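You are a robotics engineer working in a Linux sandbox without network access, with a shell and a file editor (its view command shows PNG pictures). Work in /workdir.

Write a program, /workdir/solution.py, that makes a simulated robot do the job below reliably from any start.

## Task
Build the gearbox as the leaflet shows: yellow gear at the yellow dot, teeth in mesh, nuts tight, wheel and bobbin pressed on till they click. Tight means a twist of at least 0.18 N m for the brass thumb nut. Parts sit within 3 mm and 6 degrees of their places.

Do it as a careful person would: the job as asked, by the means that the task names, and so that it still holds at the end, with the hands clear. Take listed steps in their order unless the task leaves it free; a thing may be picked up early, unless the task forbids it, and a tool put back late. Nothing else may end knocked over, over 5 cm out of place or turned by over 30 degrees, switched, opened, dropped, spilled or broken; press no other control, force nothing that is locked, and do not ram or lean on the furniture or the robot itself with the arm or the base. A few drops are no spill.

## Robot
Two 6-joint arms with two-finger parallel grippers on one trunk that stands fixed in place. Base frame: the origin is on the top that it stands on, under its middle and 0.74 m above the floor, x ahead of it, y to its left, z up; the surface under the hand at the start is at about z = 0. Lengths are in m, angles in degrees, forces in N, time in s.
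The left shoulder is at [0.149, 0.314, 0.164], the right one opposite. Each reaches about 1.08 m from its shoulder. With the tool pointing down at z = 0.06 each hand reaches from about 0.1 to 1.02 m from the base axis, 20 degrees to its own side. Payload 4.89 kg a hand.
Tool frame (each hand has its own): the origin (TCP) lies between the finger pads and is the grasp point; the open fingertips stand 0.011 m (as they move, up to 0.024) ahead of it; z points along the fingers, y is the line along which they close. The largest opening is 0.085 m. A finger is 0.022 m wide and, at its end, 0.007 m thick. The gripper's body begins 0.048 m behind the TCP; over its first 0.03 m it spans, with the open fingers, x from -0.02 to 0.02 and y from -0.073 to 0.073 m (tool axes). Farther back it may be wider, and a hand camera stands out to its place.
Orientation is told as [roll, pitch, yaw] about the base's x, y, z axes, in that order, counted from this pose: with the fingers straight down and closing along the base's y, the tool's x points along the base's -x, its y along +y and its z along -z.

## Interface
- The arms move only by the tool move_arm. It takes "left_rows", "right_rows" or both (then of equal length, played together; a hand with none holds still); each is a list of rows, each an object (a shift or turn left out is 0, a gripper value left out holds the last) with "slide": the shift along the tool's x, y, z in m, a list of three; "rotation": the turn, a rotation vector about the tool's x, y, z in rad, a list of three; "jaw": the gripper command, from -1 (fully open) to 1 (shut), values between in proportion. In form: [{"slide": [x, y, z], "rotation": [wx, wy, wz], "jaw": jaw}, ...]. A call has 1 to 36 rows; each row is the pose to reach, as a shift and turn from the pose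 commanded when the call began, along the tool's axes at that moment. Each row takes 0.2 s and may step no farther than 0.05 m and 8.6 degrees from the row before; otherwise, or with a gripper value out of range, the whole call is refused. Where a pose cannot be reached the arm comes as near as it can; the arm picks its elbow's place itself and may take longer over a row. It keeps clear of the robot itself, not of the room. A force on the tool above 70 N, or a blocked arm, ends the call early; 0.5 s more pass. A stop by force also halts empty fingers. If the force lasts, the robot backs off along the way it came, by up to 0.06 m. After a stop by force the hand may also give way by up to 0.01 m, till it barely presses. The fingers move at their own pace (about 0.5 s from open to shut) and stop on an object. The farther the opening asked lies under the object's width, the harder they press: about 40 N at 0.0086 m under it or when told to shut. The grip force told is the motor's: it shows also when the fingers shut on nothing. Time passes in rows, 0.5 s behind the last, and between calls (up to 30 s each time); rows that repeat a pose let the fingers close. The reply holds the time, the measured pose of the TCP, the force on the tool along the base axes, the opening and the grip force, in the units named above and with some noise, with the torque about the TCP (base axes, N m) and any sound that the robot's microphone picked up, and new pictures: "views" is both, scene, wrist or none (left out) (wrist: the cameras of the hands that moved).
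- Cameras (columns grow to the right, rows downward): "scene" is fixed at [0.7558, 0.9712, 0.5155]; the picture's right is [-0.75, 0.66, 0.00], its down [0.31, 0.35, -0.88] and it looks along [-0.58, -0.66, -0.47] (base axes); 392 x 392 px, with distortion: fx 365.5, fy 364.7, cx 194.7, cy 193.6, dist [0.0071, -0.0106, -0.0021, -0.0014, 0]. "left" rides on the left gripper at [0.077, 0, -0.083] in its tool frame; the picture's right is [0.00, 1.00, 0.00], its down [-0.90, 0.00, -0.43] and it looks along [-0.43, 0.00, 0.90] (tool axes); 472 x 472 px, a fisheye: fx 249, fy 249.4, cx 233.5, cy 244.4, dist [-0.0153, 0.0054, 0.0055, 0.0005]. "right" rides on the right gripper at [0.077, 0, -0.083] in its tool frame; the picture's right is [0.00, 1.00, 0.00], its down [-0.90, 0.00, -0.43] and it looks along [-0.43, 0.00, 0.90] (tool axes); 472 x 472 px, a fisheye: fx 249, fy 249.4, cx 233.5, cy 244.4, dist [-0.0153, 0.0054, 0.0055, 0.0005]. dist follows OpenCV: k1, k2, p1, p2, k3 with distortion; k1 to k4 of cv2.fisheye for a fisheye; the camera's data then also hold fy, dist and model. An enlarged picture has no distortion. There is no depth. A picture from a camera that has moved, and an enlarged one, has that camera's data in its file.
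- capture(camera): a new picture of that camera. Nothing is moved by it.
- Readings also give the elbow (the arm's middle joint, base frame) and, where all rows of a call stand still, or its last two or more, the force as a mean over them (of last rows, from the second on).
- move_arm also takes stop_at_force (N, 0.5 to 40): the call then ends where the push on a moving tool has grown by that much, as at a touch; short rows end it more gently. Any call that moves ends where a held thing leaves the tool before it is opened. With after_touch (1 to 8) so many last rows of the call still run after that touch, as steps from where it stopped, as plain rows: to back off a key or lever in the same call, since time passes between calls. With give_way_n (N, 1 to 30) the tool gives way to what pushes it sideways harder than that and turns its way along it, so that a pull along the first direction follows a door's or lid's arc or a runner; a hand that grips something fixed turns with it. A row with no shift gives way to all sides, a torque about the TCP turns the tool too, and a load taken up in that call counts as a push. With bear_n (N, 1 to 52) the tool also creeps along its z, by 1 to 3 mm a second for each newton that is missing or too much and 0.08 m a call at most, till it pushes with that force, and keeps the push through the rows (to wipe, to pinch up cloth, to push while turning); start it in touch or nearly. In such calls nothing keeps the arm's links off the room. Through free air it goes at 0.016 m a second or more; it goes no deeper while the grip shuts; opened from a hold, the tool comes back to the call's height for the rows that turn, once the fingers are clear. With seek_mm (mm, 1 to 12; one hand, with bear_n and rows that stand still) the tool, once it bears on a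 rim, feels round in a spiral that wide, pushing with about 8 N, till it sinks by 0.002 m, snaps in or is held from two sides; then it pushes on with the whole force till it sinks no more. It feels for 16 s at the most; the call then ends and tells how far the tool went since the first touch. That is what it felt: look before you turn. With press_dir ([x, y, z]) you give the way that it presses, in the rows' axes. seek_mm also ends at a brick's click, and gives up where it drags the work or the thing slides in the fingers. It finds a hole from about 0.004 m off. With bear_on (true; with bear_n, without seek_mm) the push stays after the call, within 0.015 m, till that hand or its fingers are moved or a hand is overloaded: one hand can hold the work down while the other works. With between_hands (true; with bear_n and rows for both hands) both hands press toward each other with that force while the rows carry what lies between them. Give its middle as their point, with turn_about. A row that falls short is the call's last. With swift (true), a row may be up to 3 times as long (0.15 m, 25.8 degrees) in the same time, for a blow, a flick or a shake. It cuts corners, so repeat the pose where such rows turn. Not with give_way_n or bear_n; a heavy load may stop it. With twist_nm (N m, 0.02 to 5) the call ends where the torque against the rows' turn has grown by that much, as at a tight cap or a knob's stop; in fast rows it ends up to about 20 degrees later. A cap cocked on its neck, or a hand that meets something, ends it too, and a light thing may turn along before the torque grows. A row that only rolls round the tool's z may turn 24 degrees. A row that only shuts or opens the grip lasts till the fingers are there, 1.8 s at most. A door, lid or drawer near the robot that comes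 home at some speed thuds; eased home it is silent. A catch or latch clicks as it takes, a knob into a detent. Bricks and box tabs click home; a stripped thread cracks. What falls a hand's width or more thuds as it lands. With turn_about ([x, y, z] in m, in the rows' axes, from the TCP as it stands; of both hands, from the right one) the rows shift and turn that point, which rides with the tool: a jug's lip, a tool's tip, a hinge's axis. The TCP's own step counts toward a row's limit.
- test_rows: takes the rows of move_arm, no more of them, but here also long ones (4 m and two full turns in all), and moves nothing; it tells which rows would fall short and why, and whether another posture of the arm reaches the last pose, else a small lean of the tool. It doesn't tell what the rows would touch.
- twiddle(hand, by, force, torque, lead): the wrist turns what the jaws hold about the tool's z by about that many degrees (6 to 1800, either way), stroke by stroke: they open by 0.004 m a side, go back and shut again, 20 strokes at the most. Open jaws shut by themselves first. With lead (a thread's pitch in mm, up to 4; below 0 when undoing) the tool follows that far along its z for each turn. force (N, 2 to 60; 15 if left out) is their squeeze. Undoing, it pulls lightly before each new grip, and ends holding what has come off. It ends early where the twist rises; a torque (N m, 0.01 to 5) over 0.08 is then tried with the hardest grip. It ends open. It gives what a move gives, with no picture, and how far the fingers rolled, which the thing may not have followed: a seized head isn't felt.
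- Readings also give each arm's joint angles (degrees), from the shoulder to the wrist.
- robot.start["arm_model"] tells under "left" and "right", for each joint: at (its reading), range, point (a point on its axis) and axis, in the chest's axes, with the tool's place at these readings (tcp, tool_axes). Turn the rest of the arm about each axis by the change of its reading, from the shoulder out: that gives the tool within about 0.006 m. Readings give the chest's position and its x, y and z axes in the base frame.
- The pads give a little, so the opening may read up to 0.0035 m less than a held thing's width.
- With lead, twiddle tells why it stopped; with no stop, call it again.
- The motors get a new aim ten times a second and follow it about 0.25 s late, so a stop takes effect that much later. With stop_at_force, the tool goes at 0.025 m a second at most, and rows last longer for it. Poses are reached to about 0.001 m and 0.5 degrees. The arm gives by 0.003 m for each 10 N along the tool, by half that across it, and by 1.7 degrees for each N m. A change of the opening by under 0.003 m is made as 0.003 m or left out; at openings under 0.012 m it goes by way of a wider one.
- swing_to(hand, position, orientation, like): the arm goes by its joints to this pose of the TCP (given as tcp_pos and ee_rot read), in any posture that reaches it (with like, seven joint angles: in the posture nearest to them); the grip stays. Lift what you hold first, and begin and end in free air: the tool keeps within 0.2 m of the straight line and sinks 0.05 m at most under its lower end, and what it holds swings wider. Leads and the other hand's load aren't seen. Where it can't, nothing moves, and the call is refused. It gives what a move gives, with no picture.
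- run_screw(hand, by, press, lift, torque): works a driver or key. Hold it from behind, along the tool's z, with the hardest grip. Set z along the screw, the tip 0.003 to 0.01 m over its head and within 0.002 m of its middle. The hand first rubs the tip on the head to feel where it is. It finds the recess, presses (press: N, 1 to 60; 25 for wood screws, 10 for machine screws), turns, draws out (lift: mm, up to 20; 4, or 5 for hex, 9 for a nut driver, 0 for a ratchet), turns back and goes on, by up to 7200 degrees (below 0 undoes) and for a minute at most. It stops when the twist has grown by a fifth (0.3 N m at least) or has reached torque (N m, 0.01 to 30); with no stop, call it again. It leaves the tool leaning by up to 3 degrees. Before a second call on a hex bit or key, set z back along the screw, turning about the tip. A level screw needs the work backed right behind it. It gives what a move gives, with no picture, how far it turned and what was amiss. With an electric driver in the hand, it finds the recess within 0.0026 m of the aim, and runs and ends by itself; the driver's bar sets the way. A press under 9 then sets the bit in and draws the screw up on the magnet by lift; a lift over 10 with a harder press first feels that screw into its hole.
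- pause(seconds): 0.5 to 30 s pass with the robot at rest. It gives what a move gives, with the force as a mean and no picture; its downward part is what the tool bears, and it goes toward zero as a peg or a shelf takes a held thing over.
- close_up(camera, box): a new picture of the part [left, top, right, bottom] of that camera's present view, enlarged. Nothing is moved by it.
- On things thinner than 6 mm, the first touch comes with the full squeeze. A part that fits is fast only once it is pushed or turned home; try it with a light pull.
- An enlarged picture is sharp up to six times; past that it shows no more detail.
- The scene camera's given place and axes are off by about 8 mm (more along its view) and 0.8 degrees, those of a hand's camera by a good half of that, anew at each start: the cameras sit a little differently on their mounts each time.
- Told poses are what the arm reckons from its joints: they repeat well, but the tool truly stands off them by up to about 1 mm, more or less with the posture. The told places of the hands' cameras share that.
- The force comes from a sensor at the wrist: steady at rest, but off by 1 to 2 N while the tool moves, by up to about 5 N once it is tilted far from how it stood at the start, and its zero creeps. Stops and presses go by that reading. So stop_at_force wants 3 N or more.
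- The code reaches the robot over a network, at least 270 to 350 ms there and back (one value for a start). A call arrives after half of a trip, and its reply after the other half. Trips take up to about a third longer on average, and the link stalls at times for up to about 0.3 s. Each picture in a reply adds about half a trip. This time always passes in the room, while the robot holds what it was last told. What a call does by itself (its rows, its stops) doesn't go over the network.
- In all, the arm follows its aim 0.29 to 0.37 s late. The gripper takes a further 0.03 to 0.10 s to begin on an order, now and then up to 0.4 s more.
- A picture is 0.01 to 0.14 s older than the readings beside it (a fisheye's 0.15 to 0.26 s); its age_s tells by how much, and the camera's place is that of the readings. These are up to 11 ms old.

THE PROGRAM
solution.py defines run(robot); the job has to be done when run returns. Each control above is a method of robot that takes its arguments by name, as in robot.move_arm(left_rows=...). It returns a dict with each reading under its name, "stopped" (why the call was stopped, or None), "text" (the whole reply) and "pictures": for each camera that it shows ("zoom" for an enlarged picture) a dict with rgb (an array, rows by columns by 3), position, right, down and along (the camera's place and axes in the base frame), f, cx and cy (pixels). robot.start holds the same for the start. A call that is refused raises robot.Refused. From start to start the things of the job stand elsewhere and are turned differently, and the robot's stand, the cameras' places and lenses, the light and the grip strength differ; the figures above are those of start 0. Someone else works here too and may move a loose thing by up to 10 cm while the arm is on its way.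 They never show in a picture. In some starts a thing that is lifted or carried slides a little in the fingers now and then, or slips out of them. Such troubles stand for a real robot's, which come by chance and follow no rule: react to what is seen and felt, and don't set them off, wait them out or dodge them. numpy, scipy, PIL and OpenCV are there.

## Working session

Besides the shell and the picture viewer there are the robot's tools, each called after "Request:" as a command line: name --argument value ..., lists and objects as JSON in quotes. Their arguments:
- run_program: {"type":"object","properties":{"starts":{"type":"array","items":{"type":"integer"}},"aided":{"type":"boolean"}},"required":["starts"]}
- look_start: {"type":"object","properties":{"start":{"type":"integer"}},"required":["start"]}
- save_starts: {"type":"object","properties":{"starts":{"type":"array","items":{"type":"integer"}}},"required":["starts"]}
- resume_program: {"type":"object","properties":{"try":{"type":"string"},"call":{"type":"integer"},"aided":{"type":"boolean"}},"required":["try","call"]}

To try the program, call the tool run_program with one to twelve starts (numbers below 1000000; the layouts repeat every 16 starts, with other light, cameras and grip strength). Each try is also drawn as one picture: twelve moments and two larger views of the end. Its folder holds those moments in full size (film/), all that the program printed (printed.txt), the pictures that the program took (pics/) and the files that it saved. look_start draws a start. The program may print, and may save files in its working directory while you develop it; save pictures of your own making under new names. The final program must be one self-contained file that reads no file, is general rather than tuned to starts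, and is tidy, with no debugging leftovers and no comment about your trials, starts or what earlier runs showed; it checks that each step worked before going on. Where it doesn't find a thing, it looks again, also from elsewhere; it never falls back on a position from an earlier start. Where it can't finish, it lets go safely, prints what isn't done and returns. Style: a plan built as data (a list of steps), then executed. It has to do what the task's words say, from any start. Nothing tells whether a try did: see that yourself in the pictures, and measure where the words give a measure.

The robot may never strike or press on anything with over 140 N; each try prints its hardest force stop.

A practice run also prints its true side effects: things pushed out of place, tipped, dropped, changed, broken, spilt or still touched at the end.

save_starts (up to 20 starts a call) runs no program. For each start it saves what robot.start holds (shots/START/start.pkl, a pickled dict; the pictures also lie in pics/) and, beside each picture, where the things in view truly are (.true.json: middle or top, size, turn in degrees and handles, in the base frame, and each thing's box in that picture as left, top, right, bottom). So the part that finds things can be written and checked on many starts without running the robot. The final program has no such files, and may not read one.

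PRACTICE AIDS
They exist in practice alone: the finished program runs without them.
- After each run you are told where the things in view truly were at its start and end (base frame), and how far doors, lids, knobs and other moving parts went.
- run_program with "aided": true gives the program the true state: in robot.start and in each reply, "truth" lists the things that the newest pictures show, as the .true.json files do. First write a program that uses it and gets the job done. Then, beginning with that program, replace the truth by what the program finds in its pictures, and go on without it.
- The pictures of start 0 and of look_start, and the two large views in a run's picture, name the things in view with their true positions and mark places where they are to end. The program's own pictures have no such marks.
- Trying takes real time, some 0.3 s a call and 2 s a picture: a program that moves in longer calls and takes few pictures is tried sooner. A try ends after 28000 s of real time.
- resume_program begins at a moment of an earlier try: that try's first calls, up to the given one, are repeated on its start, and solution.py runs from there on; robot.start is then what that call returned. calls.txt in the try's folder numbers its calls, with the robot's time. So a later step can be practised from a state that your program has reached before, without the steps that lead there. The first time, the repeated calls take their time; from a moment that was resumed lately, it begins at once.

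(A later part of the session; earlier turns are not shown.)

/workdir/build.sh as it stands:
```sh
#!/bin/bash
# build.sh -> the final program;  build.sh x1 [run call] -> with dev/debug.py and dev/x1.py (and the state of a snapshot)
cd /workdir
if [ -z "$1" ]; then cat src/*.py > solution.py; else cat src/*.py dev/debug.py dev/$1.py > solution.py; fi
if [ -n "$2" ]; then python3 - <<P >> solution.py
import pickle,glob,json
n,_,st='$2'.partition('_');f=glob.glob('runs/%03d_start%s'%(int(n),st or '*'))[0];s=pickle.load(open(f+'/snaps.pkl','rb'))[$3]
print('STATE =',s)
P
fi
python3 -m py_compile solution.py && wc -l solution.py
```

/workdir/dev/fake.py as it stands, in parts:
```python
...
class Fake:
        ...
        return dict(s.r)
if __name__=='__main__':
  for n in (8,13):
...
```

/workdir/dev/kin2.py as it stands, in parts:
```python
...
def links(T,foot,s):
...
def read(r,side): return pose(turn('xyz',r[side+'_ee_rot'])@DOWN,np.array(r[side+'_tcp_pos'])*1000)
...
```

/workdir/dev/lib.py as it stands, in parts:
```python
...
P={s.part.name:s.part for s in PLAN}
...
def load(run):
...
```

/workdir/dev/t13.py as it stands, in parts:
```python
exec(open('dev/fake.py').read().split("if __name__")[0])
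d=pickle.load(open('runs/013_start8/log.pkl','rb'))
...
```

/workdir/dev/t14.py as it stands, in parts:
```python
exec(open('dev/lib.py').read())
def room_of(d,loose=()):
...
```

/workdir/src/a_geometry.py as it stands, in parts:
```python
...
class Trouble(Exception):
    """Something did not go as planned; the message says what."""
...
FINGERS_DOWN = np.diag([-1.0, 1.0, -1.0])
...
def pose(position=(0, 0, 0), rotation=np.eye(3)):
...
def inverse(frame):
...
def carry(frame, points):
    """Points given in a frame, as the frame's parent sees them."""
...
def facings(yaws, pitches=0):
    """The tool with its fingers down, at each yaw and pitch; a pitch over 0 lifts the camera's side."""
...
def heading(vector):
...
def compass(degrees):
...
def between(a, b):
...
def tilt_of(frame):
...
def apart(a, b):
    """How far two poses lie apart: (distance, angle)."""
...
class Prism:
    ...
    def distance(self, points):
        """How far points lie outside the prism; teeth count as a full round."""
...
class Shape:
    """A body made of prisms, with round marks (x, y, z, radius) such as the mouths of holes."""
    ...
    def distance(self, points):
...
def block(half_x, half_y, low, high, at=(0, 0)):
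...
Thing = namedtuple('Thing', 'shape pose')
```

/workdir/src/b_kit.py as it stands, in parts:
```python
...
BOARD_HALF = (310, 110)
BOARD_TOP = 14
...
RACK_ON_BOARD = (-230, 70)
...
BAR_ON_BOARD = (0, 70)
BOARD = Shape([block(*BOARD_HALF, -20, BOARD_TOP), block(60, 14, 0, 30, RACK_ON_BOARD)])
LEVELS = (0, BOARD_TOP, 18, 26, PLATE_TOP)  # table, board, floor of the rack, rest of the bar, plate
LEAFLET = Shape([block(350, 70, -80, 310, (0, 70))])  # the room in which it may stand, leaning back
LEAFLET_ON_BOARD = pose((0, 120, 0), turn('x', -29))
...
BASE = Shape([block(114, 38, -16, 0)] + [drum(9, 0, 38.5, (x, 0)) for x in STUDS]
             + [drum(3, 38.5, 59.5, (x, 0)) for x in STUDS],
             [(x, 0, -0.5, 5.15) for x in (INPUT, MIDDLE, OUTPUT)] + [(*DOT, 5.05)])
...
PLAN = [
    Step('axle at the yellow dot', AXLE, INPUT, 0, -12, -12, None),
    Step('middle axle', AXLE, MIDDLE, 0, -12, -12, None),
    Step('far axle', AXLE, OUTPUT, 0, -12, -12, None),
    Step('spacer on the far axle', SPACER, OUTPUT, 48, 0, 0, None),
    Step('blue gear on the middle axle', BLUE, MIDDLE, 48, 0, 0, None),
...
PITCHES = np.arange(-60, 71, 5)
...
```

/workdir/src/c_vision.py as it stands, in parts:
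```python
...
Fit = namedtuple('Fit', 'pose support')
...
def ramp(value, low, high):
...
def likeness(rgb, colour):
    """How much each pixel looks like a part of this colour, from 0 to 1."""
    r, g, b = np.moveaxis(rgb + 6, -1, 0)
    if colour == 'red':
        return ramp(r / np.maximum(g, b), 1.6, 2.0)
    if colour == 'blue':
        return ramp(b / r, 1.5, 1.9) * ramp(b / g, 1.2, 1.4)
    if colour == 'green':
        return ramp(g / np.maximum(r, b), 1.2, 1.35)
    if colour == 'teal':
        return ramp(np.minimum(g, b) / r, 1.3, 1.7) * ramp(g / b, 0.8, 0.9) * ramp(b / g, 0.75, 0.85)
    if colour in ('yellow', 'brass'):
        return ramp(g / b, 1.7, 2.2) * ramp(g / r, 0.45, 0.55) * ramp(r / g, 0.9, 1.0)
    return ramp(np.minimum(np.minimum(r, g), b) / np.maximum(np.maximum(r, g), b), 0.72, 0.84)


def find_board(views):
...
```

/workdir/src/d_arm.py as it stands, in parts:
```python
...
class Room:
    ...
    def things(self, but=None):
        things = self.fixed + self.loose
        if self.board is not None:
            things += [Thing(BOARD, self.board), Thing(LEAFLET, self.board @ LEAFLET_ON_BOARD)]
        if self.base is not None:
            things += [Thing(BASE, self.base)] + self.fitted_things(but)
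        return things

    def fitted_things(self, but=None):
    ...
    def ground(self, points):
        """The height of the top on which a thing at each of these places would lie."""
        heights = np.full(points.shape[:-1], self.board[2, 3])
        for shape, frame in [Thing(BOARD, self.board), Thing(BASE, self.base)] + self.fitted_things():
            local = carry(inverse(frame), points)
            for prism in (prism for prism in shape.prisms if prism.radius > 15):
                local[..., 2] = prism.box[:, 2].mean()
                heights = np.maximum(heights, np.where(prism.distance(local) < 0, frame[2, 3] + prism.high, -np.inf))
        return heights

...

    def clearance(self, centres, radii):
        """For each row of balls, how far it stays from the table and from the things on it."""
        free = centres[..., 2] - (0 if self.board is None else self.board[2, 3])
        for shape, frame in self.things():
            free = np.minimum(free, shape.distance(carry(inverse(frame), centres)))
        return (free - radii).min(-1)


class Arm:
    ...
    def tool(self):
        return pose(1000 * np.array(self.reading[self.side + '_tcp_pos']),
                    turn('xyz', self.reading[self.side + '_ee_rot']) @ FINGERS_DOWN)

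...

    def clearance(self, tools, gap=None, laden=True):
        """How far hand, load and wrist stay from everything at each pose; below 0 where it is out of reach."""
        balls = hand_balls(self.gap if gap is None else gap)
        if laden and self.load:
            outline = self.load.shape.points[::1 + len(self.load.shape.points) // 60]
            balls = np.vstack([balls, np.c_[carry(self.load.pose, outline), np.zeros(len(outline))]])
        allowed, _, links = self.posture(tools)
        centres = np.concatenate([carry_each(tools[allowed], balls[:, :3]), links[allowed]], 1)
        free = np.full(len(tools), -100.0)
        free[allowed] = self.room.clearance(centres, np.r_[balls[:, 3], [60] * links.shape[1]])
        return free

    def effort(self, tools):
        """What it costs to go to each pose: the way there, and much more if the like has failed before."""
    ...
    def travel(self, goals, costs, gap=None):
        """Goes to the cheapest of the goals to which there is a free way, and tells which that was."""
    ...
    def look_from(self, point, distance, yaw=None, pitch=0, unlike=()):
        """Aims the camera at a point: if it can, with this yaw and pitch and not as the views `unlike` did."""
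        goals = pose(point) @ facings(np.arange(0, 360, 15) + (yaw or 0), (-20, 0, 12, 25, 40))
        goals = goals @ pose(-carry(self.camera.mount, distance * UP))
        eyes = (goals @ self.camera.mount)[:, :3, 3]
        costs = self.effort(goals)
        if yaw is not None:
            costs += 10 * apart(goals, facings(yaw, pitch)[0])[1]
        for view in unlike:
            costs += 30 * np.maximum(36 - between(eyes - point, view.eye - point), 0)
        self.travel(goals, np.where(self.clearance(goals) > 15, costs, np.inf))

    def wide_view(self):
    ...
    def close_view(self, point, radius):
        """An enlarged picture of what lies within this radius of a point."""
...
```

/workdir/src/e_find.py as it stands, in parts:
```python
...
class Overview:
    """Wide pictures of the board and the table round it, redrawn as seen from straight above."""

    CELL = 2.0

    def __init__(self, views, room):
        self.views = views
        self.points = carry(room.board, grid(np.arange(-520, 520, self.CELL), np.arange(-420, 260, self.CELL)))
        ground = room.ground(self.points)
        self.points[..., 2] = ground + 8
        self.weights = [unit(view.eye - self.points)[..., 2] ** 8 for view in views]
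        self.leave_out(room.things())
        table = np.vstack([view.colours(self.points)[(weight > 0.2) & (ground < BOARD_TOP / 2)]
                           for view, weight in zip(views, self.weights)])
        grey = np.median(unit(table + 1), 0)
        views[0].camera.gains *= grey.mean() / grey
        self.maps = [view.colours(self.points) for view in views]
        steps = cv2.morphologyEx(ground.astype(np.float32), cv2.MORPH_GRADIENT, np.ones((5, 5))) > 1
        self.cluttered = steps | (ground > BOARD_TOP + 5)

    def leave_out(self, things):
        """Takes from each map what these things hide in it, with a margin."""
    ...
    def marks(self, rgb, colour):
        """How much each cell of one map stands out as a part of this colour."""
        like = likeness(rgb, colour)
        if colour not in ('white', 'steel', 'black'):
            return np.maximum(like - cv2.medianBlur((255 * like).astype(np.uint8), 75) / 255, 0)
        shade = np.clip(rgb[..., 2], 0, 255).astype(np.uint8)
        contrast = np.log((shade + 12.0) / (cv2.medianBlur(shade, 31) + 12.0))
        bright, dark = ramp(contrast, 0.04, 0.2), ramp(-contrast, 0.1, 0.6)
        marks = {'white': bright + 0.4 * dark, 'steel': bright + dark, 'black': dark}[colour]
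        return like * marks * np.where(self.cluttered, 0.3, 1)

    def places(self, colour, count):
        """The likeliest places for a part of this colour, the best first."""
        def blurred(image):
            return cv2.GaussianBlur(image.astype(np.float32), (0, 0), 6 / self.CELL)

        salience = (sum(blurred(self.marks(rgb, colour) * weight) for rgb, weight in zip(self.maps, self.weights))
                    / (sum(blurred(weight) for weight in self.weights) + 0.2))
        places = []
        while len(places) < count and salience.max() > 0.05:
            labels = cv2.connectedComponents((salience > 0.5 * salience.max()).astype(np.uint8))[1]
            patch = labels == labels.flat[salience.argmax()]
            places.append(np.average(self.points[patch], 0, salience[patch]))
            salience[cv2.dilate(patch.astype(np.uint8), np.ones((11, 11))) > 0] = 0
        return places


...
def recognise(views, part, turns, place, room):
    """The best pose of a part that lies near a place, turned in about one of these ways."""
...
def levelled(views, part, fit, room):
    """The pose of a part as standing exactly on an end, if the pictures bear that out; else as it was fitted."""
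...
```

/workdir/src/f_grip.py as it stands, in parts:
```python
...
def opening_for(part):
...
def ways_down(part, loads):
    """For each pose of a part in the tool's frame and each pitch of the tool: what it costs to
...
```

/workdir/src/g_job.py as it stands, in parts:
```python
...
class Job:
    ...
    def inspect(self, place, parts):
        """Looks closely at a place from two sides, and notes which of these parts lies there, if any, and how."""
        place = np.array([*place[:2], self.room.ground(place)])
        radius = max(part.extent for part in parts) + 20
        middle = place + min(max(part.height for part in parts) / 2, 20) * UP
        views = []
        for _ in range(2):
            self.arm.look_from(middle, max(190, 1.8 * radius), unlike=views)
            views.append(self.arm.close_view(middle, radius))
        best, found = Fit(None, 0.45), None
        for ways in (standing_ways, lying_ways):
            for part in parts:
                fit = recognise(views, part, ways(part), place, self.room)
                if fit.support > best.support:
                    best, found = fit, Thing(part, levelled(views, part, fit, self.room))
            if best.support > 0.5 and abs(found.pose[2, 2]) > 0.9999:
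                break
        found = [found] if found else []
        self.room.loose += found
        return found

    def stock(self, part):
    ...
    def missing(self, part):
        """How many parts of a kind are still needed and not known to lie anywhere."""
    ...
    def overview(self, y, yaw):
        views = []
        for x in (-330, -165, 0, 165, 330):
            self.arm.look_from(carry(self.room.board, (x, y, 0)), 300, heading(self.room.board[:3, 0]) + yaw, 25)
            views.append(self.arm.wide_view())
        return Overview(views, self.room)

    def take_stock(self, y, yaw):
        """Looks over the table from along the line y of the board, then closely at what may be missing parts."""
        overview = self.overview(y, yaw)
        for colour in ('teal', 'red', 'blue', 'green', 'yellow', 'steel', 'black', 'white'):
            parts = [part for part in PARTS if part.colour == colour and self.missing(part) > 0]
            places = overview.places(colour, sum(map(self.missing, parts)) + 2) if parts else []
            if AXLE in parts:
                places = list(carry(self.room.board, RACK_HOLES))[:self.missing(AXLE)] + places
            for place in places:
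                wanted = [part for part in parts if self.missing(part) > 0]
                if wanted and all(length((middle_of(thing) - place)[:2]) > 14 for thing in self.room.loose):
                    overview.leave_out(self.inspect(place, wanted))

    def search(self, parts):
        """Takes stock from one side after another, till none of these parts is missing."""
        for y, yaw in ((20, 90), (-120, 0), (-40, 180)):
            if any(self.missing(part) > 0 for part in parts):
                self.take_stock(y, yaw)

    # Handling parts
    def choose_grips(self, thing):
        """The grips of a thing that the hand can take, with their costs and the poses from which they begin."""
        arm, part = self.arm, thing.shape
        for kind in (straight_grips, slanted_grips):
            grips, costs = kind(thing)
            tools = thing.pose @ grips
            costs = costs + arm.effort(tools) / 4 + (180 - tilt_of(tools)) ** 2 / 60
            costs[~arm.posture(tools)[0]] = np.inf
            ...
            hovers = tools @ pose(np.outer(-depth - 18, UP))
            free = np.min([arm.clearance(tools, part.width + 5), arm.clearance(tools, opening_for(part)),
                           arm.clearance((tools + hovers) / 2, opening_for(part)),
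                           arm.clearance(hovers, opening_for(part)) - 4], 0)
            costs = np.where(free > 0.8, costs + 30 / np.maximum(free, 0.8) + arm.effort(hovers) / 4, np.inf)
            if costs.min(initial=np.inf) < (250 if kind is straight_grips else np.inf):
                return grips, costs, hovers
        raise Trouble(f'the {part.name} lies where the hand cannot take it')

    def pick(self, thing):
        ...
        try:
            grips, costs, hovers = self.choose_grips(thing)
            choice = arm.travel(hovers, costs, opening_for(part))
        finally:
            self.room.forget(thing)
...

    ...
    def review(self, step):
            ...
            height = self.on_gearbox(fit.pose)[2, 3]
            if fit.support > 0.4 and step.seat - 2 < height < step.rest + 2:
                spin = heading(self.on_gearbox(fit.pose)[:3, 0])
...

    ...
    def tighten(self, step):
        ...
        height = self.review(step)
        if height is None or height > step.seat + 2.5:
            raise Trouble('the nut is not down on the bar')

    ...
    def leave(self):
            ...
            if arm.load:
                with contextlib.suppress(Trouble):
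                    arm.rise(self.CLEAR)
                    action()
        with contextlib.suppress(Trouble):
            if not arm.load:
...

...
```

```bash
cd /workdir && python3 - <<'E'
def sub(f,a,b):
    s=open(f).read();assert s.count(a)==1,(f,a,s.count(a));open(f,'w').write(s.replace(a,b))
f='src/b_kit.py'
sub(f,"BOARD = Shape([block(*BOARD_HALF, -20, BOARD_TOP), block(60, 14, 0, 30, RACK_ON_BOARD)])\n",
"BOARD = Shape([block(*BOARD_HALF, -20, BOARD_TOP)])\nRACK = Shape([block(60, 14, 0, 30, RACK_ON_BOARD)])\n")
f='src/c_vision.py'
sub(f,"""    if colour in ('yellow', 'brass'):""","""    if colour == 'yellow':""")
sub(f,"""    return ramp(np.minimum(np.minimum(r, g), b) / np.maximum(np.maximum(r, g), b), 0.72, 0.84)

""","""    greyness = np.minimum(np.minimum(r, g), b) / np.maximum(np.maximum(r, g), b)
    return ramp(greyness, 0.78, 0.88) if colour == 'white' else ramp(greyness, 0.72, 0.84)


def humps(image, span):
    \"\"\"How far each pixel rises above all straight lines through it that are `span` pixels long.\"\"\"
    levels = []
    for way in compass(np.arange(0, 180, 15))[:, :2]:
        line = np.zeros((span + 1, span + 1), np.uint8)
        x, y = np.rint(span / 2 * (1 + np.outer(np.linspace(-1, 1, 2 * span), way))).astype(int).T
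        line[y, x] = 1
        levels.append(cv2.morphologyEx(image, cv2.MORPH_OPEN, line))
    return image - np.max(levels, 0)

""")
f='src/d_arm.py'
sub(f,"""            things += [Thing(BOARD, self.board), Thing(LEAFLET, self.board @ LEAFLET_ON_BOARD)]""",
"""            things += [Thing(BOARD, self.board), Thing(RACK, self.board), Thing(LEAFLET, self.board @ LEAFLET_ON_BOARD)]""")
sub(f,"""in [Thing(BOARD, self.board), Thing(BASE, self.base)] + self.fitted_things():""",
"""in [(BOARD, self.board), (RACK, self.board), (BASE, self.base)] + self.fitted_things():""")
sub(f,"""    def clearance(self, centres, radii):
        \"\"\"For each row of balls, how far it stays from the table and from the things on it.\"\"\"
        free = centres[..., 2] - (0 if self.board is None else self.board[2, 3])
        for shape, frame in self.things():
            free = np.minimum(free, shape.distance(carry(inverse(frame), centres)))
""","""    def clearance(self, centres, radii, yielding=()):
        \"\"\"For each row of balls, how far it stays from the table and from the things on it,
        of which the `yielding` ones may be eased aside a little.\"\"\"
        free = centres[..., 2] - (0 if self.board is None else self.board[2, 3])
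        for thing in self.things():
            give = 9 * any(thing is other for other in yielding)
            free = np.minimum(free, thing.shape.distance(carry(inverse(thing.pose), centres)) + give)
""")
sub(f,"def clearance(self, tools, gap=None, laden=True):","def clearance(self, tools, gap=None, laden=True, yielding=()):")
sub(f,"[60] * links.shape[1]])","[60] * links.shape[1]], yielding)")
sub(f,"""        costs = self.effort(goals)
        if yaw is not None:
            costs += 10 * apart(goals, facings(yaw, pitch)[0])[1]
        for view in unlike:
            costs += 30 * np.maximum(36 - between(eyes - point, view.eye - point), 0)
        self.travel(goals, np.where(self.clearance(goals) > 15, costs, np.inf))
""","""        costs = np.where(self.clearance(goals) > 15, 0, np.inf)
        if yaw is not None:
            costs += 10 * apart(goals, facings(yaw, pitch)[0])[1]
        for view in unlike:
            costs += 30 * np.maximum(36 - between(eyes - point, view.eye - point), 0)
        for _ in range(3):
            with contextlib.suppress(Trouble):
                return self.travel(goals, costs + self.effort(goals))
        raise Trouble('the camera cannot be brought to where it is needed')
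""")
f='src/e_find.py'
sub(f,"self.leave_out(room.things())","self.leave_out([thing for thing in room.things() if thing.shape is not BOARD])")
sub(f,"""        steps = cv2.morphologyEx(ground.astype(np.float32), cv2.MORPH_GRADIENT, np.ones((5, 5))) > 1
        self.cluttered = steps | (ground > BOARD_TOP + 5)
""","""        self.cluttered = ground > BOARD_TOP + 5
""")
sub(f,"""        if colour not in ('white', 'steel', 'black'):
            return np.maximum(like - cv2.medianBlur((255 * like).astype(np.uint8), 75) / 255, 0)
        shade = np.clip(rgb[..., 2], 0, 255).astype(np.uint8)
        contrast = np.log((shade + 12.0) / (cv2.medianBlur(shade, 31) + 12.0))
        bright, dark = ramp(contrast, 0.04, 0.2), ramp(-contrast, 0.1, 0.6)
        marks = {'white': bright + 0.4 * dark, 'steel': bright + dark, 'black': dark}[colour]
        return like * marks * np.where(self.cluttered, 0.3, 1)
""","""        if colour not in self.GREYS:
            return np.maximum(like - cv2.medianBlur((255 * like).astype(np.uint8), 75) / 255, 0)
        span, if_bright, if_dark = self.GREYS[colour]
        shade = np.log(cv2.GaussianBlur(rgb[..., 2], (0, 0), 0.7) + 12)
        marks = if_bright * ramp(humps(shade, span), 0.03, 0.2) + if_dark * ramp(humps(-shade, span), 0.1, 0.6)
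        return like * marks * np.where(self.cluttered, 0.3, 1)
""")
sub(f,"""    CELL = 2.0
""","""    CELL = 2.0
    # A grey part shows as a patch shorter than so many cells; bright and dark ones count by these weights.
    GREYS = {'white': (18, 1, 0.6), 'black': (30, 0, 1), 'steel': (44, 1, 1)}
""")
sub(f,"salience.max() > 0.05","salience.max() > 0.04")
f='src/g_job.py'
sub(f,"""        views = []
        for _ in range(2):
            self.arm.look_from(middle, max(190, 1.8 * radius), unlike=views)
            views.append(self.arm.close_view(middle, radius))
        best, found = Fit(None, 0.45), None
        for ways in (standing_ways, lying_ways):
            for part in parts:
                fit = recognise(views, part, ways(part), place, self.room)
                if fit.support > best.support:
                    best, found = fit, Thing(part, levelled(views, part, fit, self.room))
            if best.support > 0.5 and abs(found.pose[2, 2]) > 0.9999:
                break
        found = [found] if found else []
        self.room.loose += found
        return found
""","""        views, found, best = [], None, 0.0
        while len(views) < 2 or (len(views) < 4 and 0.38 < best < 0.52):
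            self.arm.look_from(middle, max(190, 1.8 * radius), unlike=views)
            views.append(self.arm.close_view(middle, radius))
            if len(views) > 1:
                thing, support = identify(views[-2:], parts, place, self.room)
                if support > best:
                    found, best = thing, support
        found = [found] if best > 0.45 else []
        self.room.loose += found
        return found
""")
sub(f,"Looks closely at a place from two sides, and notes which of these parts lies there, if any, and how.",
"Looks closely at a place from two sides, or more if in doubt, and notes which of the parts lies there.")
sub(f,"""            self.arm.look_from(carry(self.room.board, (x, y, 0)), 300, heading(self.room.board[:3, 0]) + yaw, 25)
            views.append(self.arm.wide_view())
""","""            with contextlib.suppress(Trouble):
                self.arm.look_from(carry(self.room.board, (x, y, 0)), 300, heading(self.room.board[:3, 0]) + yaw, 25)
            views.append(self.arm.wide_view())
""")
sub(f,"def take_stock(self, y, yaw):","def take_stock(self, y, yaw, spare):")
sub(f,"sum(map(self.missing, parts)) + 2)","sum(map(self.missing, parts)) + spare)")
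sub(f,"""                    overview.leave_out(self.inspect(place, wanted))
""","""                    with contextlib.suppress(Trouble):
                        overview.leave_out(self.inspect(place, wanted))
""")
sub(f,"""        for y, yaw in ((20, 90), (-120, 0), (-40, 180)):
            if any(self.missing(part) > 0 for part in parts):
                self.take_stock(y, yaw)
""","""        for y, yaw, spare in ((20, 90, 1), (-120, 0, 3), (-40, 180, 6)):
            if any(self.missing(part) > 0 for part in parts):
                self.take_stock(y, yaw, spare)
""")
sub(f,"""        \"\"\"The grips of a thing that the hand can take, with their costs and the poses from which they begin.\"\"\"
        arm, part = self.arm, thing.shape
        for kind in (straight_grips, slanted_grips):
""","""        \"\"\"The grips of a thing that the hand can take, their costs, the poses from which they begin, and the
        opening. Where it lies in a crowd, the fingers open less and may ease its neighbours aside.\"\"\"
        arm, part = self.arm, thing.shape
        neighbours = [other for other in self.room.loose if other is not thing]
        manners = (opening_for(part), []), (part.width + 6, []), (part.width + 6, neighbours)
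        for (gap, yielding), kind in itertools.product(manners, (straight_grips, slanted_grips)):
""")
sub(f,"""            free = np.min([arm.clearance(tools, part.width + 5), arm.clearance(tools, opening_for(part)),
                           arm.clearance((tools + hovers) / 2, opening_for(part)),
                           arm.clearance(hovers, opening_for(part)) - 4], 0)
""","""            free = np.min([arm.clearance(tools, part.width + 5, yielding=yielding),
                           arm.clearance(tools, gap, yielding=yielding),
                           arm.clearance((tools + hovers) / 2, gap, yielding=yielding),
                           arm.clearance(hovers, gap) - 4], 0)
""")
sub(f,"return grips, costs, hovers\n","return grips, costs, hovers, gap\n")
sub(f,"""            grips, costs, hovers = self.choose_grips(thing)
            choice = arm.travel(hovers, costs, opening_for(part))""","""            grips, costs, hovers, gap = self.choose_grips(thing)
            choice = arm.travel(hovers, costs, gap)""")
sub(f,"step.seat - 2 < height < step.rest + 2:","step.seat - 3 < height < step.rest + 3:")
sub(f,"height > step.seat + 2.5:","height > step.seat + 3:")
s=open('src/e_find.py').read()
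s+='''

def identify(views, parts, place, room):
    """Which of the parts lies near a place, and how; and the support for that."""
    found, best = None, 0.0
    for ways in (standing_ways, lying_ways):
        for part in parts:
            fit = recognise(views, part, ways(part), place, room)
            if fit.support > best:
                found, best = Thing(part, levelled(views, part, fit, room)), fit.support
        if best > 0.45 and abs(found.pose[2, 2]) > 0.9999:
            break
    return found, best
'''
open('src/e_find.py','w').write(s)
E
./build.sh && cat > dev/t17.py <<'E'
exec(open('dev/fake.py').read().split("if __name__")[0])
exec(open('dev/lib.py').read())
def setup(run,n,start):
    d=load(run);e=[e for e in d['log'] if e['n']<=n][-1]
    f=Fake(start);job=Job(f);arm=job.arm=[a for a in job.arms if a.side==d['side']][0];room=job.room;room.base=d['base'];room.board=d['board'];arm.camera.mount=d['mount']
    room.loose=[Thing(P[n],p) for n,p in e['loose']];room.fitted={PLAN[i]:p for i,p in e['fitted'].items()}
    T=e['tool'];f.r[arm.side+'_tcp_pos']=list(T[:3,3]/1000);f.r[arm.side+'_ee_rot']=list(Rotation.from_matrix(T[:3,:3]@FINGERS_DOWN).as_euler('xyz',degrees=True));arm.reading.update(f.r);arm.aim=arm.tool
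    return job,d
def report(job,th):
    t=time.time();part=th.shape
    try:
        g,costs,h,gap=job.choose_grips(th);i=costs.argmin();L=inverse(g[i]);cs,fl=ways_down(part,L[None]);w=cs[0].argmin()
        print(part.name,'tilt',round(tilt_of(th.pose)),'gap',gap,np.isfinite(costs).sum(),round(costs[i]),'slant',round(180-tilt_of(g[i])),'tool',round(180-tilt_of(h[i])),carry(L,part.middle),'down',PITCHES[w],cs[0,w].round(),fl[0,w].round(1),'free',job.arm.clearance((th.pose@g[i])[None],gap).round(1),round(time.time()-t,1))
    except Trouble as e:print(e)
if __name__=='__main__':
  for a in (('17_4',187,4),('17_13',127,13),('17_2',90,2)):
    job,d=setup(*a);print(a)
    for th in job.room.loose:report(job,th)
E
python3 dev/t17.py
```

```text
1629 solution.py
('17_4', 187, 4)
teal bridge bar tilt 1 gap 45 2 44 slant 0 tool 1 [ 0.    0.   16.36] down -5 5.0 0.0 free [6.5] 0.0
large red gear tilt 0 gap 31 19 39 slant 0 tool 0 [ 0.    0.   25.65] down 0 0.0 0.0 free [6.5] 0.0
blue double gear tilt 0 gap 47 8 38 slant 0 tool 0 [ 0.    0.   22.62] down 0 0.0 0.0 free [4.6] 0.0
green bobbin tilt 0 gap 51 23 42 slant 0 tool 0 [0.   0.   9.14] down 0 0.0 0.0 free [3.5] 0.0
small yellow gear tilt 0 gap 31 10 42 slant 0 tool 0 [ 0.    0.   29.65] down 0 0.0 0.0 free [6.5] 0.0
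brass thumb nut tilt 89 gap 39 3 997 slant 115 tool 26 [-8.27 -0.   12.73] down 25 710.0 0.0 free [0.9] 0.5
brass thumb nut tilt 0 gap 39 22 33 slant 0 tool 0 [ 0.    0.   19.78] down 0 0.0 0.0 free [5.3] 0.0
black hand wheel tilt 0 gap 47 5 82 slant 0 tool 0 [ 0.    0.   17.12] down 0 0.0 0.0 free [3.3] 0.0
white spacer tilt 90 gap 24 69 339 slant 70 tool 20 [ 0.   -0.   21.15] down -45 84.0 2.1 free [-3.8] 1.3
('17_13', 127, 13)
teal bridge bar tilt 1 gap 45 2 33 slant 0 tool 1 [ 0.    0.   16.36] down -5 5.0 0.0 free [6.5] 0.0
large red gear tilt 0 gap 31 15 36 slant 0 tool 0 [ 0.    0.   25.65] down 0 0.0 0.0 free [1.6] 0.0
blue double gear tilt 0 gap 47 7 36 slant 0 tool 0 [ 0.    0.   22.62] down 0 0.0 0.0 free [4.6] 0.0
green bobbin tilt 0 gap 51 17 53 slant 0 tool 0 [0.   0.   9.14] down 0 0.0 0.0 free [3.5] 0.0
small yellow gear tilt 0 gap 31 9 46 slant 0 tool 0 [ 0.    0.   29.65] down 0 0.0 0.0 free [6.5] 0.0
brass thumb nut tilt 180 gap 39 327 1096 slant 130 tool 50 [-4.08  0.   20.68] down -40 729.0 0.2 free [1.5] 1.2
brass thumb nut tilt 0 gap 39 23 44 slant 0 tool 0 [ 0.    0.   19.78] down 0 0.0 0.0 free [5.3] 0.0
steel axle tilt 2 gap 23 23 52 slant 0 tool 2 [ 0.    0.   32.12] down 0 0.0 0.0 free [6.5] 0.0
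steel axle tilt 0 gap 23 23 44 slant 0 tool 0 [ 0.    0.   32.12] down 0 0.0 0.0 free [6.5] 0.0
steel axle tilt 0 gap 23 22 42 slant 0 tool 0 [ 0.    0.   32.12] down 0 0.0 0.0 free [6.5] 0.0
black hand wheel tilt 0 gap 47 22 50 slant 0 tool 0 [ 0.    0.   17.12] down 0 0.0 0.0 free [4.8] 0.0
white spacer tilt 89 gap 31 22 347 slant 125 tool 36 [-3.   -0.   21.15] down -30 62.0 1.8 free [2.] 0.2
('17_2', 90, 2)
teal bridge bar tilt 1 gap 45 2 80 slant 0 tool 1 [ 0.    0.   16.36] down -5 5.0 0.0 free [6.5] 0.0
large red gear tilt 18 gap 31 19 144 slant 0 tool 18 [ 0.    0.   25.65] down 0 0.0 0.0 free [6.5] 0.0
blue double gear tilt 0 gap 47 9 74 slant 0 tool 0 [ 0.    0.   22.62] down 0 0.0 0.0 free [4.] 0.0
green bobbin tilt 0 gap 51 23 67 slant 0 tool 0 [0.   0.   9.14] down 0 0.0 0.0 free [3.5] 0.0
small yellow gear tilt 0 gap 31 10 26 slant 0 tool 0 [ 0.    0.   29.65] down 0 0.0 0.0 free [6.5] 0.0
brass thumb nut tilt 63 gap 39 35 976 slant 80 tool 17 [-5.46 -0.   21.22] down -10 702.0 0.0 free [2.9] 0.4
brass thumb nut tilt 0 gap 39 16 63 slant 0 tool 0 [ 0.    0.   19.78] down 0 0.0 0.0 free [5.3] 0.0
steel axle tilt 0 gap 23 23 37 slant 0 tool 0 [ 0.    0.   32.12] down 0 0.0 0.0 free [6.5] 0.0
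steel axle tilt 0 gap 23 22 34 slant 0 tool 0 [ 0.    0.   32.12] down 0 0.0 0.0 free [6.5] 0.0
steel axle tilt 0 gap 23 23 35 slant 0 tool 0 [ 0.    0.   32.12] down 0 0.0 0.0 free [6.5] 0.0
```

```bash
cd /workdir && ./build.sh x0
```

```text
1719 solution.py
```

Request:
run_program --starts '[29,18,20,24]'

```text
start 29: the simulator could not run this start; take another

start 18: the program ran to its end; ended at 1065 s after 347 calls; force stops 0; side effects: none; picture: runs/018_start18/film.png
truly, at the start (base frame, m): steel axle middle [0.149, -0.014, 0.048], turned -45.0 degrees; steel axle middle [0.18, -0.046, 0.048], turned -45.0 degrees; steel axle middle [0.212, -0.078, 0.048], turned -45.0 degrees; small yellow gear middle [0.166, -0.138, 0.044], turned -45.0 degrees; blue double gear middle [0.482, -0.318, 0.027], turned -18.0 degrees; white spacer middle [0.318, -0.45, 0.006], turned 69.0 degrees; white spacer middle [0.029, -0.145, 0.02], turned -171.0 degrees; large red gear middle [0.498, -0.518, 0.031], turned 58.0 degrees; teal bridge bar middle [0.343, -0.209, 0.03], turned -45.0 degrees; brass thumb nut middle [0.074, -0.209, 0.012], turned -165.0 degrees; brass thumb nut middle [0.363, -0.407, 0.022], turned -50.0 degrees; black hand wheel middle [0.106, -0.078, 0.023], turned -45.0 degrees; green bobbin middle [0.541, -0.399, 0.029], turned -45.0 degrees; gearbox leaflet middle [0.47, -0.063, 0.133], turned -41.0 degrees; gearbox kit board middle [0.293, -0.258, 0.015], turned -45.0 degrees; gearbox base middle [0.269, -0.283, 0.052], turned -45.0 degrees
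truly, at the end (base frame, m): steel axle middle [0.228, -0.246, 0.048], turned -30.0 degrees; steel axle middle [0.292, -0.31, 0.048], turned -89.0 degrees; steel axle middle [0.26, -0.278, 0.048], turned -77.0 degrees; small yellow gear middle [0.228, -0.247, 0.06], turned -83.0 degrees; blue double gear middle [0.26, -0.278, 0.043], turned 28.0 degrees; white spacer middle [0.292, -0.31, 0.036], turned 131.0 degrees; white spacer middle [0.26, -0.278, 0.062], turned 129.0 degrees; large red gear middle [0.292, -0.31, 0.066], turned 64.0 degrees; teal bridge bar middle [0.265, -0.284, 0.073], turned -45.0 degrees; brass thumb nut middle [0.336, -0.354, 0.085], turned 130.0 degrees; brass thumb nut middle [0.194, -0.213, 0.085], turned -40.0 degrees; black hand wheel middle [0.228, -0.247, 0.088], turned -14.0 degrees; green bobbin middle [0.292, -0.31, 0.094], turned -59.0 degrees; gearbox base middle [0.265, -0.284, 0.052], turned -45.0 degrees
-0.4 -0.2  0.7] spin 0 support 0.15
  [330] sight [-0.1 -1.9 -0.8] spin -0 support 0.46
  [333] move_arm {'stop_at_force': 16} {'stopped': "stopped in row 13 (right hand): the force on the tool changed by as much as was asked; the commanded pose now lies on the row's line, as far along as the tool got", 'time': 1037.4} gap 0.0 tool [-51.8   0.1  92.5]
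  [334] move_arm {'stop_at_force': 28} {'stopped': "stopped in row 10 (right hand): the force on the tool changed by as much as was asked; the commanded pose now lies on the row's line, as far along as the tool got", 'time': 1040.3, 'heard': 'snap'} gap 0.0 tool [-52.4   0.1  91.4]
  [337] sight [-0.1  0.1  0.4] spin 0 support 0.14
  [339] sight [-0.2 -0.2  6.7] spin -0 support 0.20
  [342] sight [-1.  -0.6  4.6] spin 0 support 0.31
hand wheel clicked onto the yellow gear: the black hand wheel is not in its place
  [344] sight [-1.6 -2.  -1.8] spin -0 support 0.71
  [345] sight [-1.6 -2.  -1.8] spin -0 support 0.74
The gearbox is built.
------------------------------------------------------------------------------------------------------------------------------------------------------------------------------------------------------------------------------------------------------------------------------------------------------------------------------------------------------------------------------------------------------------------------------------------------------------------------------------------------------------------------------------------------------------------------------------------------------------------------------------------------------------------------------------------------------------------------------------------------------------------------------------------------------------------------------------------------------------------------------------------------------------------------------------------------------------------------------------------------------------------------------------------------------------------------------------------------------------------------------------------------------------------------------------------------------------------------------------------------------------------------------------------------------------------------------------------------------------------------------------------------------------------------------------------------------------------------------------------------------------------------------------------------------------

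start 20: the program ran to its end; ended at 2354 s after 993 calls; force stops 0; side effects: none; picture: runs/018_start20/film.png
truly, at the start (base frame, m): steel axle middle [0.148, -0.014, 0.048], turned -45.0 degrees; steel axle middle [0.18, -0.046, 0.048], turned -45.0 degrees; steel axle middle [0.212, -0.078, 0.048], turned -45.0 degrees; small yellow gear middle [0.166, -0.138, 0.044], turned -45.0 degrees; blue double gear middle [0.488, -0.324, 0.027], turned -150.0 degrees; white spacer middle [0.297, -0.486, 0.006], turned -137.0 degrees; large red gear middle [0.468, -0.454, 0.038], turned -45.0 degrees; teal bridge bar middle [0.343, -0.209, 0.03], turned -45.0 degrees; brass thumb nut middle [0.037, -0.188, 0.012], turned -38.0 degrees; brass thumb nut middle [0.355, -0.454, 0.022], turned 20.0 degrees; black hand wheel middle [0.106, -0.078, 0.023], turned -45.0 degrees; green bobbin middle [0.541, -0.399, 0.029], turned -45.0 degrees; gearbox leaflet middle [0.487, -0.088, 0.133], turned -46.0 degrees; gearbox kit board middle [0.293, -0.258, 0.015], turned -45.0 degrees; gearbox base middle [0.269, -0.283, 0.052], turned -45.0 degrees
truly, at the end (base frame, m): steel axle middle [0.296, -0.308, 0.048], turned -102.0 degrees; steel axle middle [0.264, -0.276, 0.048], turned -92.0 degrees; steel axle middle [0.232, -0.244, 0.048], turned -4.0 degrees; small yellow gear middle [0.232, -0.245, 0.06], turned -81.0 degrees; blue double gear middle [0.264, -0.276, 0.043], turned -152.0 degrees; white spacer middle [0.296, -0.308, 0.036], turned -108.0 degrees; large red gear middle [0.295, -0.308, 0.066], turned -27.0 degrees; teal bridge bar middle [0.269, -0.282, 0.073], turned -45.0 degrees; brass thumb nut middle [-0.047, -0.145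, 0.012], turned -28.0 degrees; brass thumb nut middle [0.199, -0.211, 0.085], turned 28.0 degrees; black hand wheel middle [0.106, -0.076, 0.023], turned -45.0 degrees; green bobbin middle [0.541, -0.398, 0.029], turned -45.0 degrees; gearbox base middle [0.269, -0.281, 0.052], turned -45.0 degrees
brass thumb nut slant 90 tool 1 middle [-2.1 -0.  20.8] gap 26.0
  [951] set down
  [953] in hand: shift [-0.2  0.2 -0.1] turn [ 0.  -0.3  0. ] [0.8]
  [960] inspect [ -46. -144.] brass thumb nut -> brass thumb nut [ -46.5 -144.3   12.5] tilt 90 [0.38, 0.68]
  [966] picked brass thumb nut slant 90 tool 0 middle [ 0.9 -0.1 20.8] gap 26.0
  [966] set down
  [968] in hand: shift [-0.4  0.3 -0.1] turn [ 0.   0.6 -0. ] [0.8]
  [975] inspect [ -45. -144.] brass thumb nut -> brass thumb nut [ -45.7 -144.5   12.7] tilt 89 [0.38, 0.68]
  [981] picked brass thumb nut slant 90 tool 1 middle [-2.  -0.4 21. ] gap 26.0
  [981] set down
  [983] in hand: shift [-0.1  0.5 -0.1] turn [ 0.  -0.3  0. ] [0.79]
  [990] inspect [ -46. -144.] brass thumb nut -> brass thumb nut [ -46.5 -144.1   12.3] tilt 90 [0.39, 0.67]
far nut tight: no good grip on the brass thumb nut was found
Stopped: gave up after 8 tries
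Not done: far nut tight, bobbin clicked onto the red gear, hand wheel clicked onto the yellow gear
------------------------------------------------------------------------------------------------------------------------------------------------------------------------------------------------------------------------------------------------------------------------------------------------------------------------------------------------------------------------------------------------------------------------------------------------------------------------------------------------------------------------------------------------------------------------------------------------------------------------------------------------------------------------------------------------------------------------------------------------------------------------------------------------------------------------------------------------------------------------------------------------------------------------------------------------------------------------------------------------------------------------------------------------------------------------------------------------------------------------------------------------------------------------------------------------------------------------------------------------------------------------------------------------------------------------------------------------------------------------------------------------------------------------------------------------------------------------------------------------------------------------------------------------------------

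start 24: the program ran to its end; ended at 971 s after 334 calls; force stops 0; side effects: none; picture: runs/018_start24/film.png
truly, at the start (base frame, m): steel axle middle [0.148, -0.014, 0.048], turned -45.0 degrees; steel axle middle [0.18, -0.046, 0.048], turned -45.0 degrees; steel axle middle [0.212, -0.078, 0.048], turned -45.0 degrees; small yellow gear middle [0.166, -0.138, 0.044], turned -45.0 degrees; blue double gear middle [0.463, -0.35, 0.027], turned -45.0 degrees; white spacer middle [0.289, -0.476, 0.006], turned -92.0 degrees; white spacer middle [0.091, -0.134, 0.02], turned 96.0 degrees; large red gear middle [0.468, -0.454, 0.038], turned -45.0 degrees; teal bridge bar middle [0.343, -0.209, 0.03], turned -45.0 degrees; brass thumb nut middle [0.111, -0.214, 0.022], turned 131.0 degrees; brass thumb nut middle [0.398, -0.498, 0.022], turned 27.0 degrees; black hand wheel middle [0.106, -0.078, 0.023], turned -45.0 degrees; green bobbin middle [0.541, -0.399, 0.029], turned -45.0 degrees; gearbox leaflet middle [0.431, -0.064, 0.133], turned -46.0 degrees; gearbox base middle [0.269, -0.283, 0.052], turned -45.0 degrees; gearbox kit board middle [0.293, -0.258, 0.015], turned -45.0 degrees
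truly, at the end (base frame, m): steel axle middle [0.264, -0.277, 0.048], turned -90.0 degrees; steel axle middle [0.232, -0.246, 0.048], turned -136.0 degrees; small yellow gear middle [0.232, -0.246, 0.06], turned -81.0 degrees; blue double gear middle [0.264, -0.277, 0.043], turned -45.0 degrees; white spacer middle [0.296, -0.309, 0.036], turned -74.0 degrees; large red gear middle [0.296, -0.309, 0.066], turned -27.0 degrees; teal bridge bar middle [0.269, -0.283, 0.073], turned -45.0 degrees; brass thumb nut middle [0.198, -0.212, 0.085], turned 76.0 degrees; brass thumb nut middle [0.34, -0.354, 0.085], turned 25.0 degrees; black hand wheel middle [0.232, -0.246, 0.088], turned -8.0 degrees; green bobbin middle [0.296, -0.309, 0.094], turned -75.0 degrees; gearbox base middle [0.269, -0.283, 0.052], turned -45.0 degrees
 [0.56]
  [320] sight [-0.5 -1.1  9.5] spin -0 support 0.34
  [321] move_arm {'bear_n': 9, 'seek_mm': 5} {'stopped': 'stopped in row 3 (right hand): it sank and bears again, or is held from two sides; the commanded pose is now the measured one', 'time': 947.7} gap 33.6 tool [-52.5   0.8  77.1]
  [322] lowered [-0.6  0.9 -0.4]
  [325] sight [-0.2  0.5  0.9] spin 0 support 0.73
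  [328] move_arm {'stop_at_force': 16} {'stopped': "stopped in row 12 (right hand): the force on the tool changed by as much as was asked; the commanded pose now lies on the row's line, as far along as the tool got", 'time': 960.0} gap 0.0 tool [-52.3   0.8  93.1]
  [329] move_arm {'stop_at_force': 28} {'stopped': "stopped in row 10 (right hand): the force on the tool changed by as much as was asked; the commanded pose now lies on the row's line, as far along as the tool got", 'time': 962.7, 'heard': 'snap'} gap 0.0 tool [-52.6   0.2  91.7]
  [332] sight [-0.3  0.  -0.3] spin 0 support 0.73
The gearbox is built.
------------------------------------------------------------------------------------------------------------------------------------------------------------------------------------------------------------------------------------------------------------------------------------------------------------------------------------------------------------------------------------------------------------------------------------------------------------------------------------------------------------------------------------------------------------------------------------------------------------------------------------------------------------------------------------------------------------------------------------------------------------------------------------------------------------------------------------------------------------------------------------------------------------------------------------------------------------------------------------------------------------------------------------------------------------------------------------------------------------------------------------------------------------------------------------------------------------------------------------------------------------------------------------------------------------------------------------------------------------------------------------------------------------------------------------------------------------------------------------------------------------------------------------------------------------
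```

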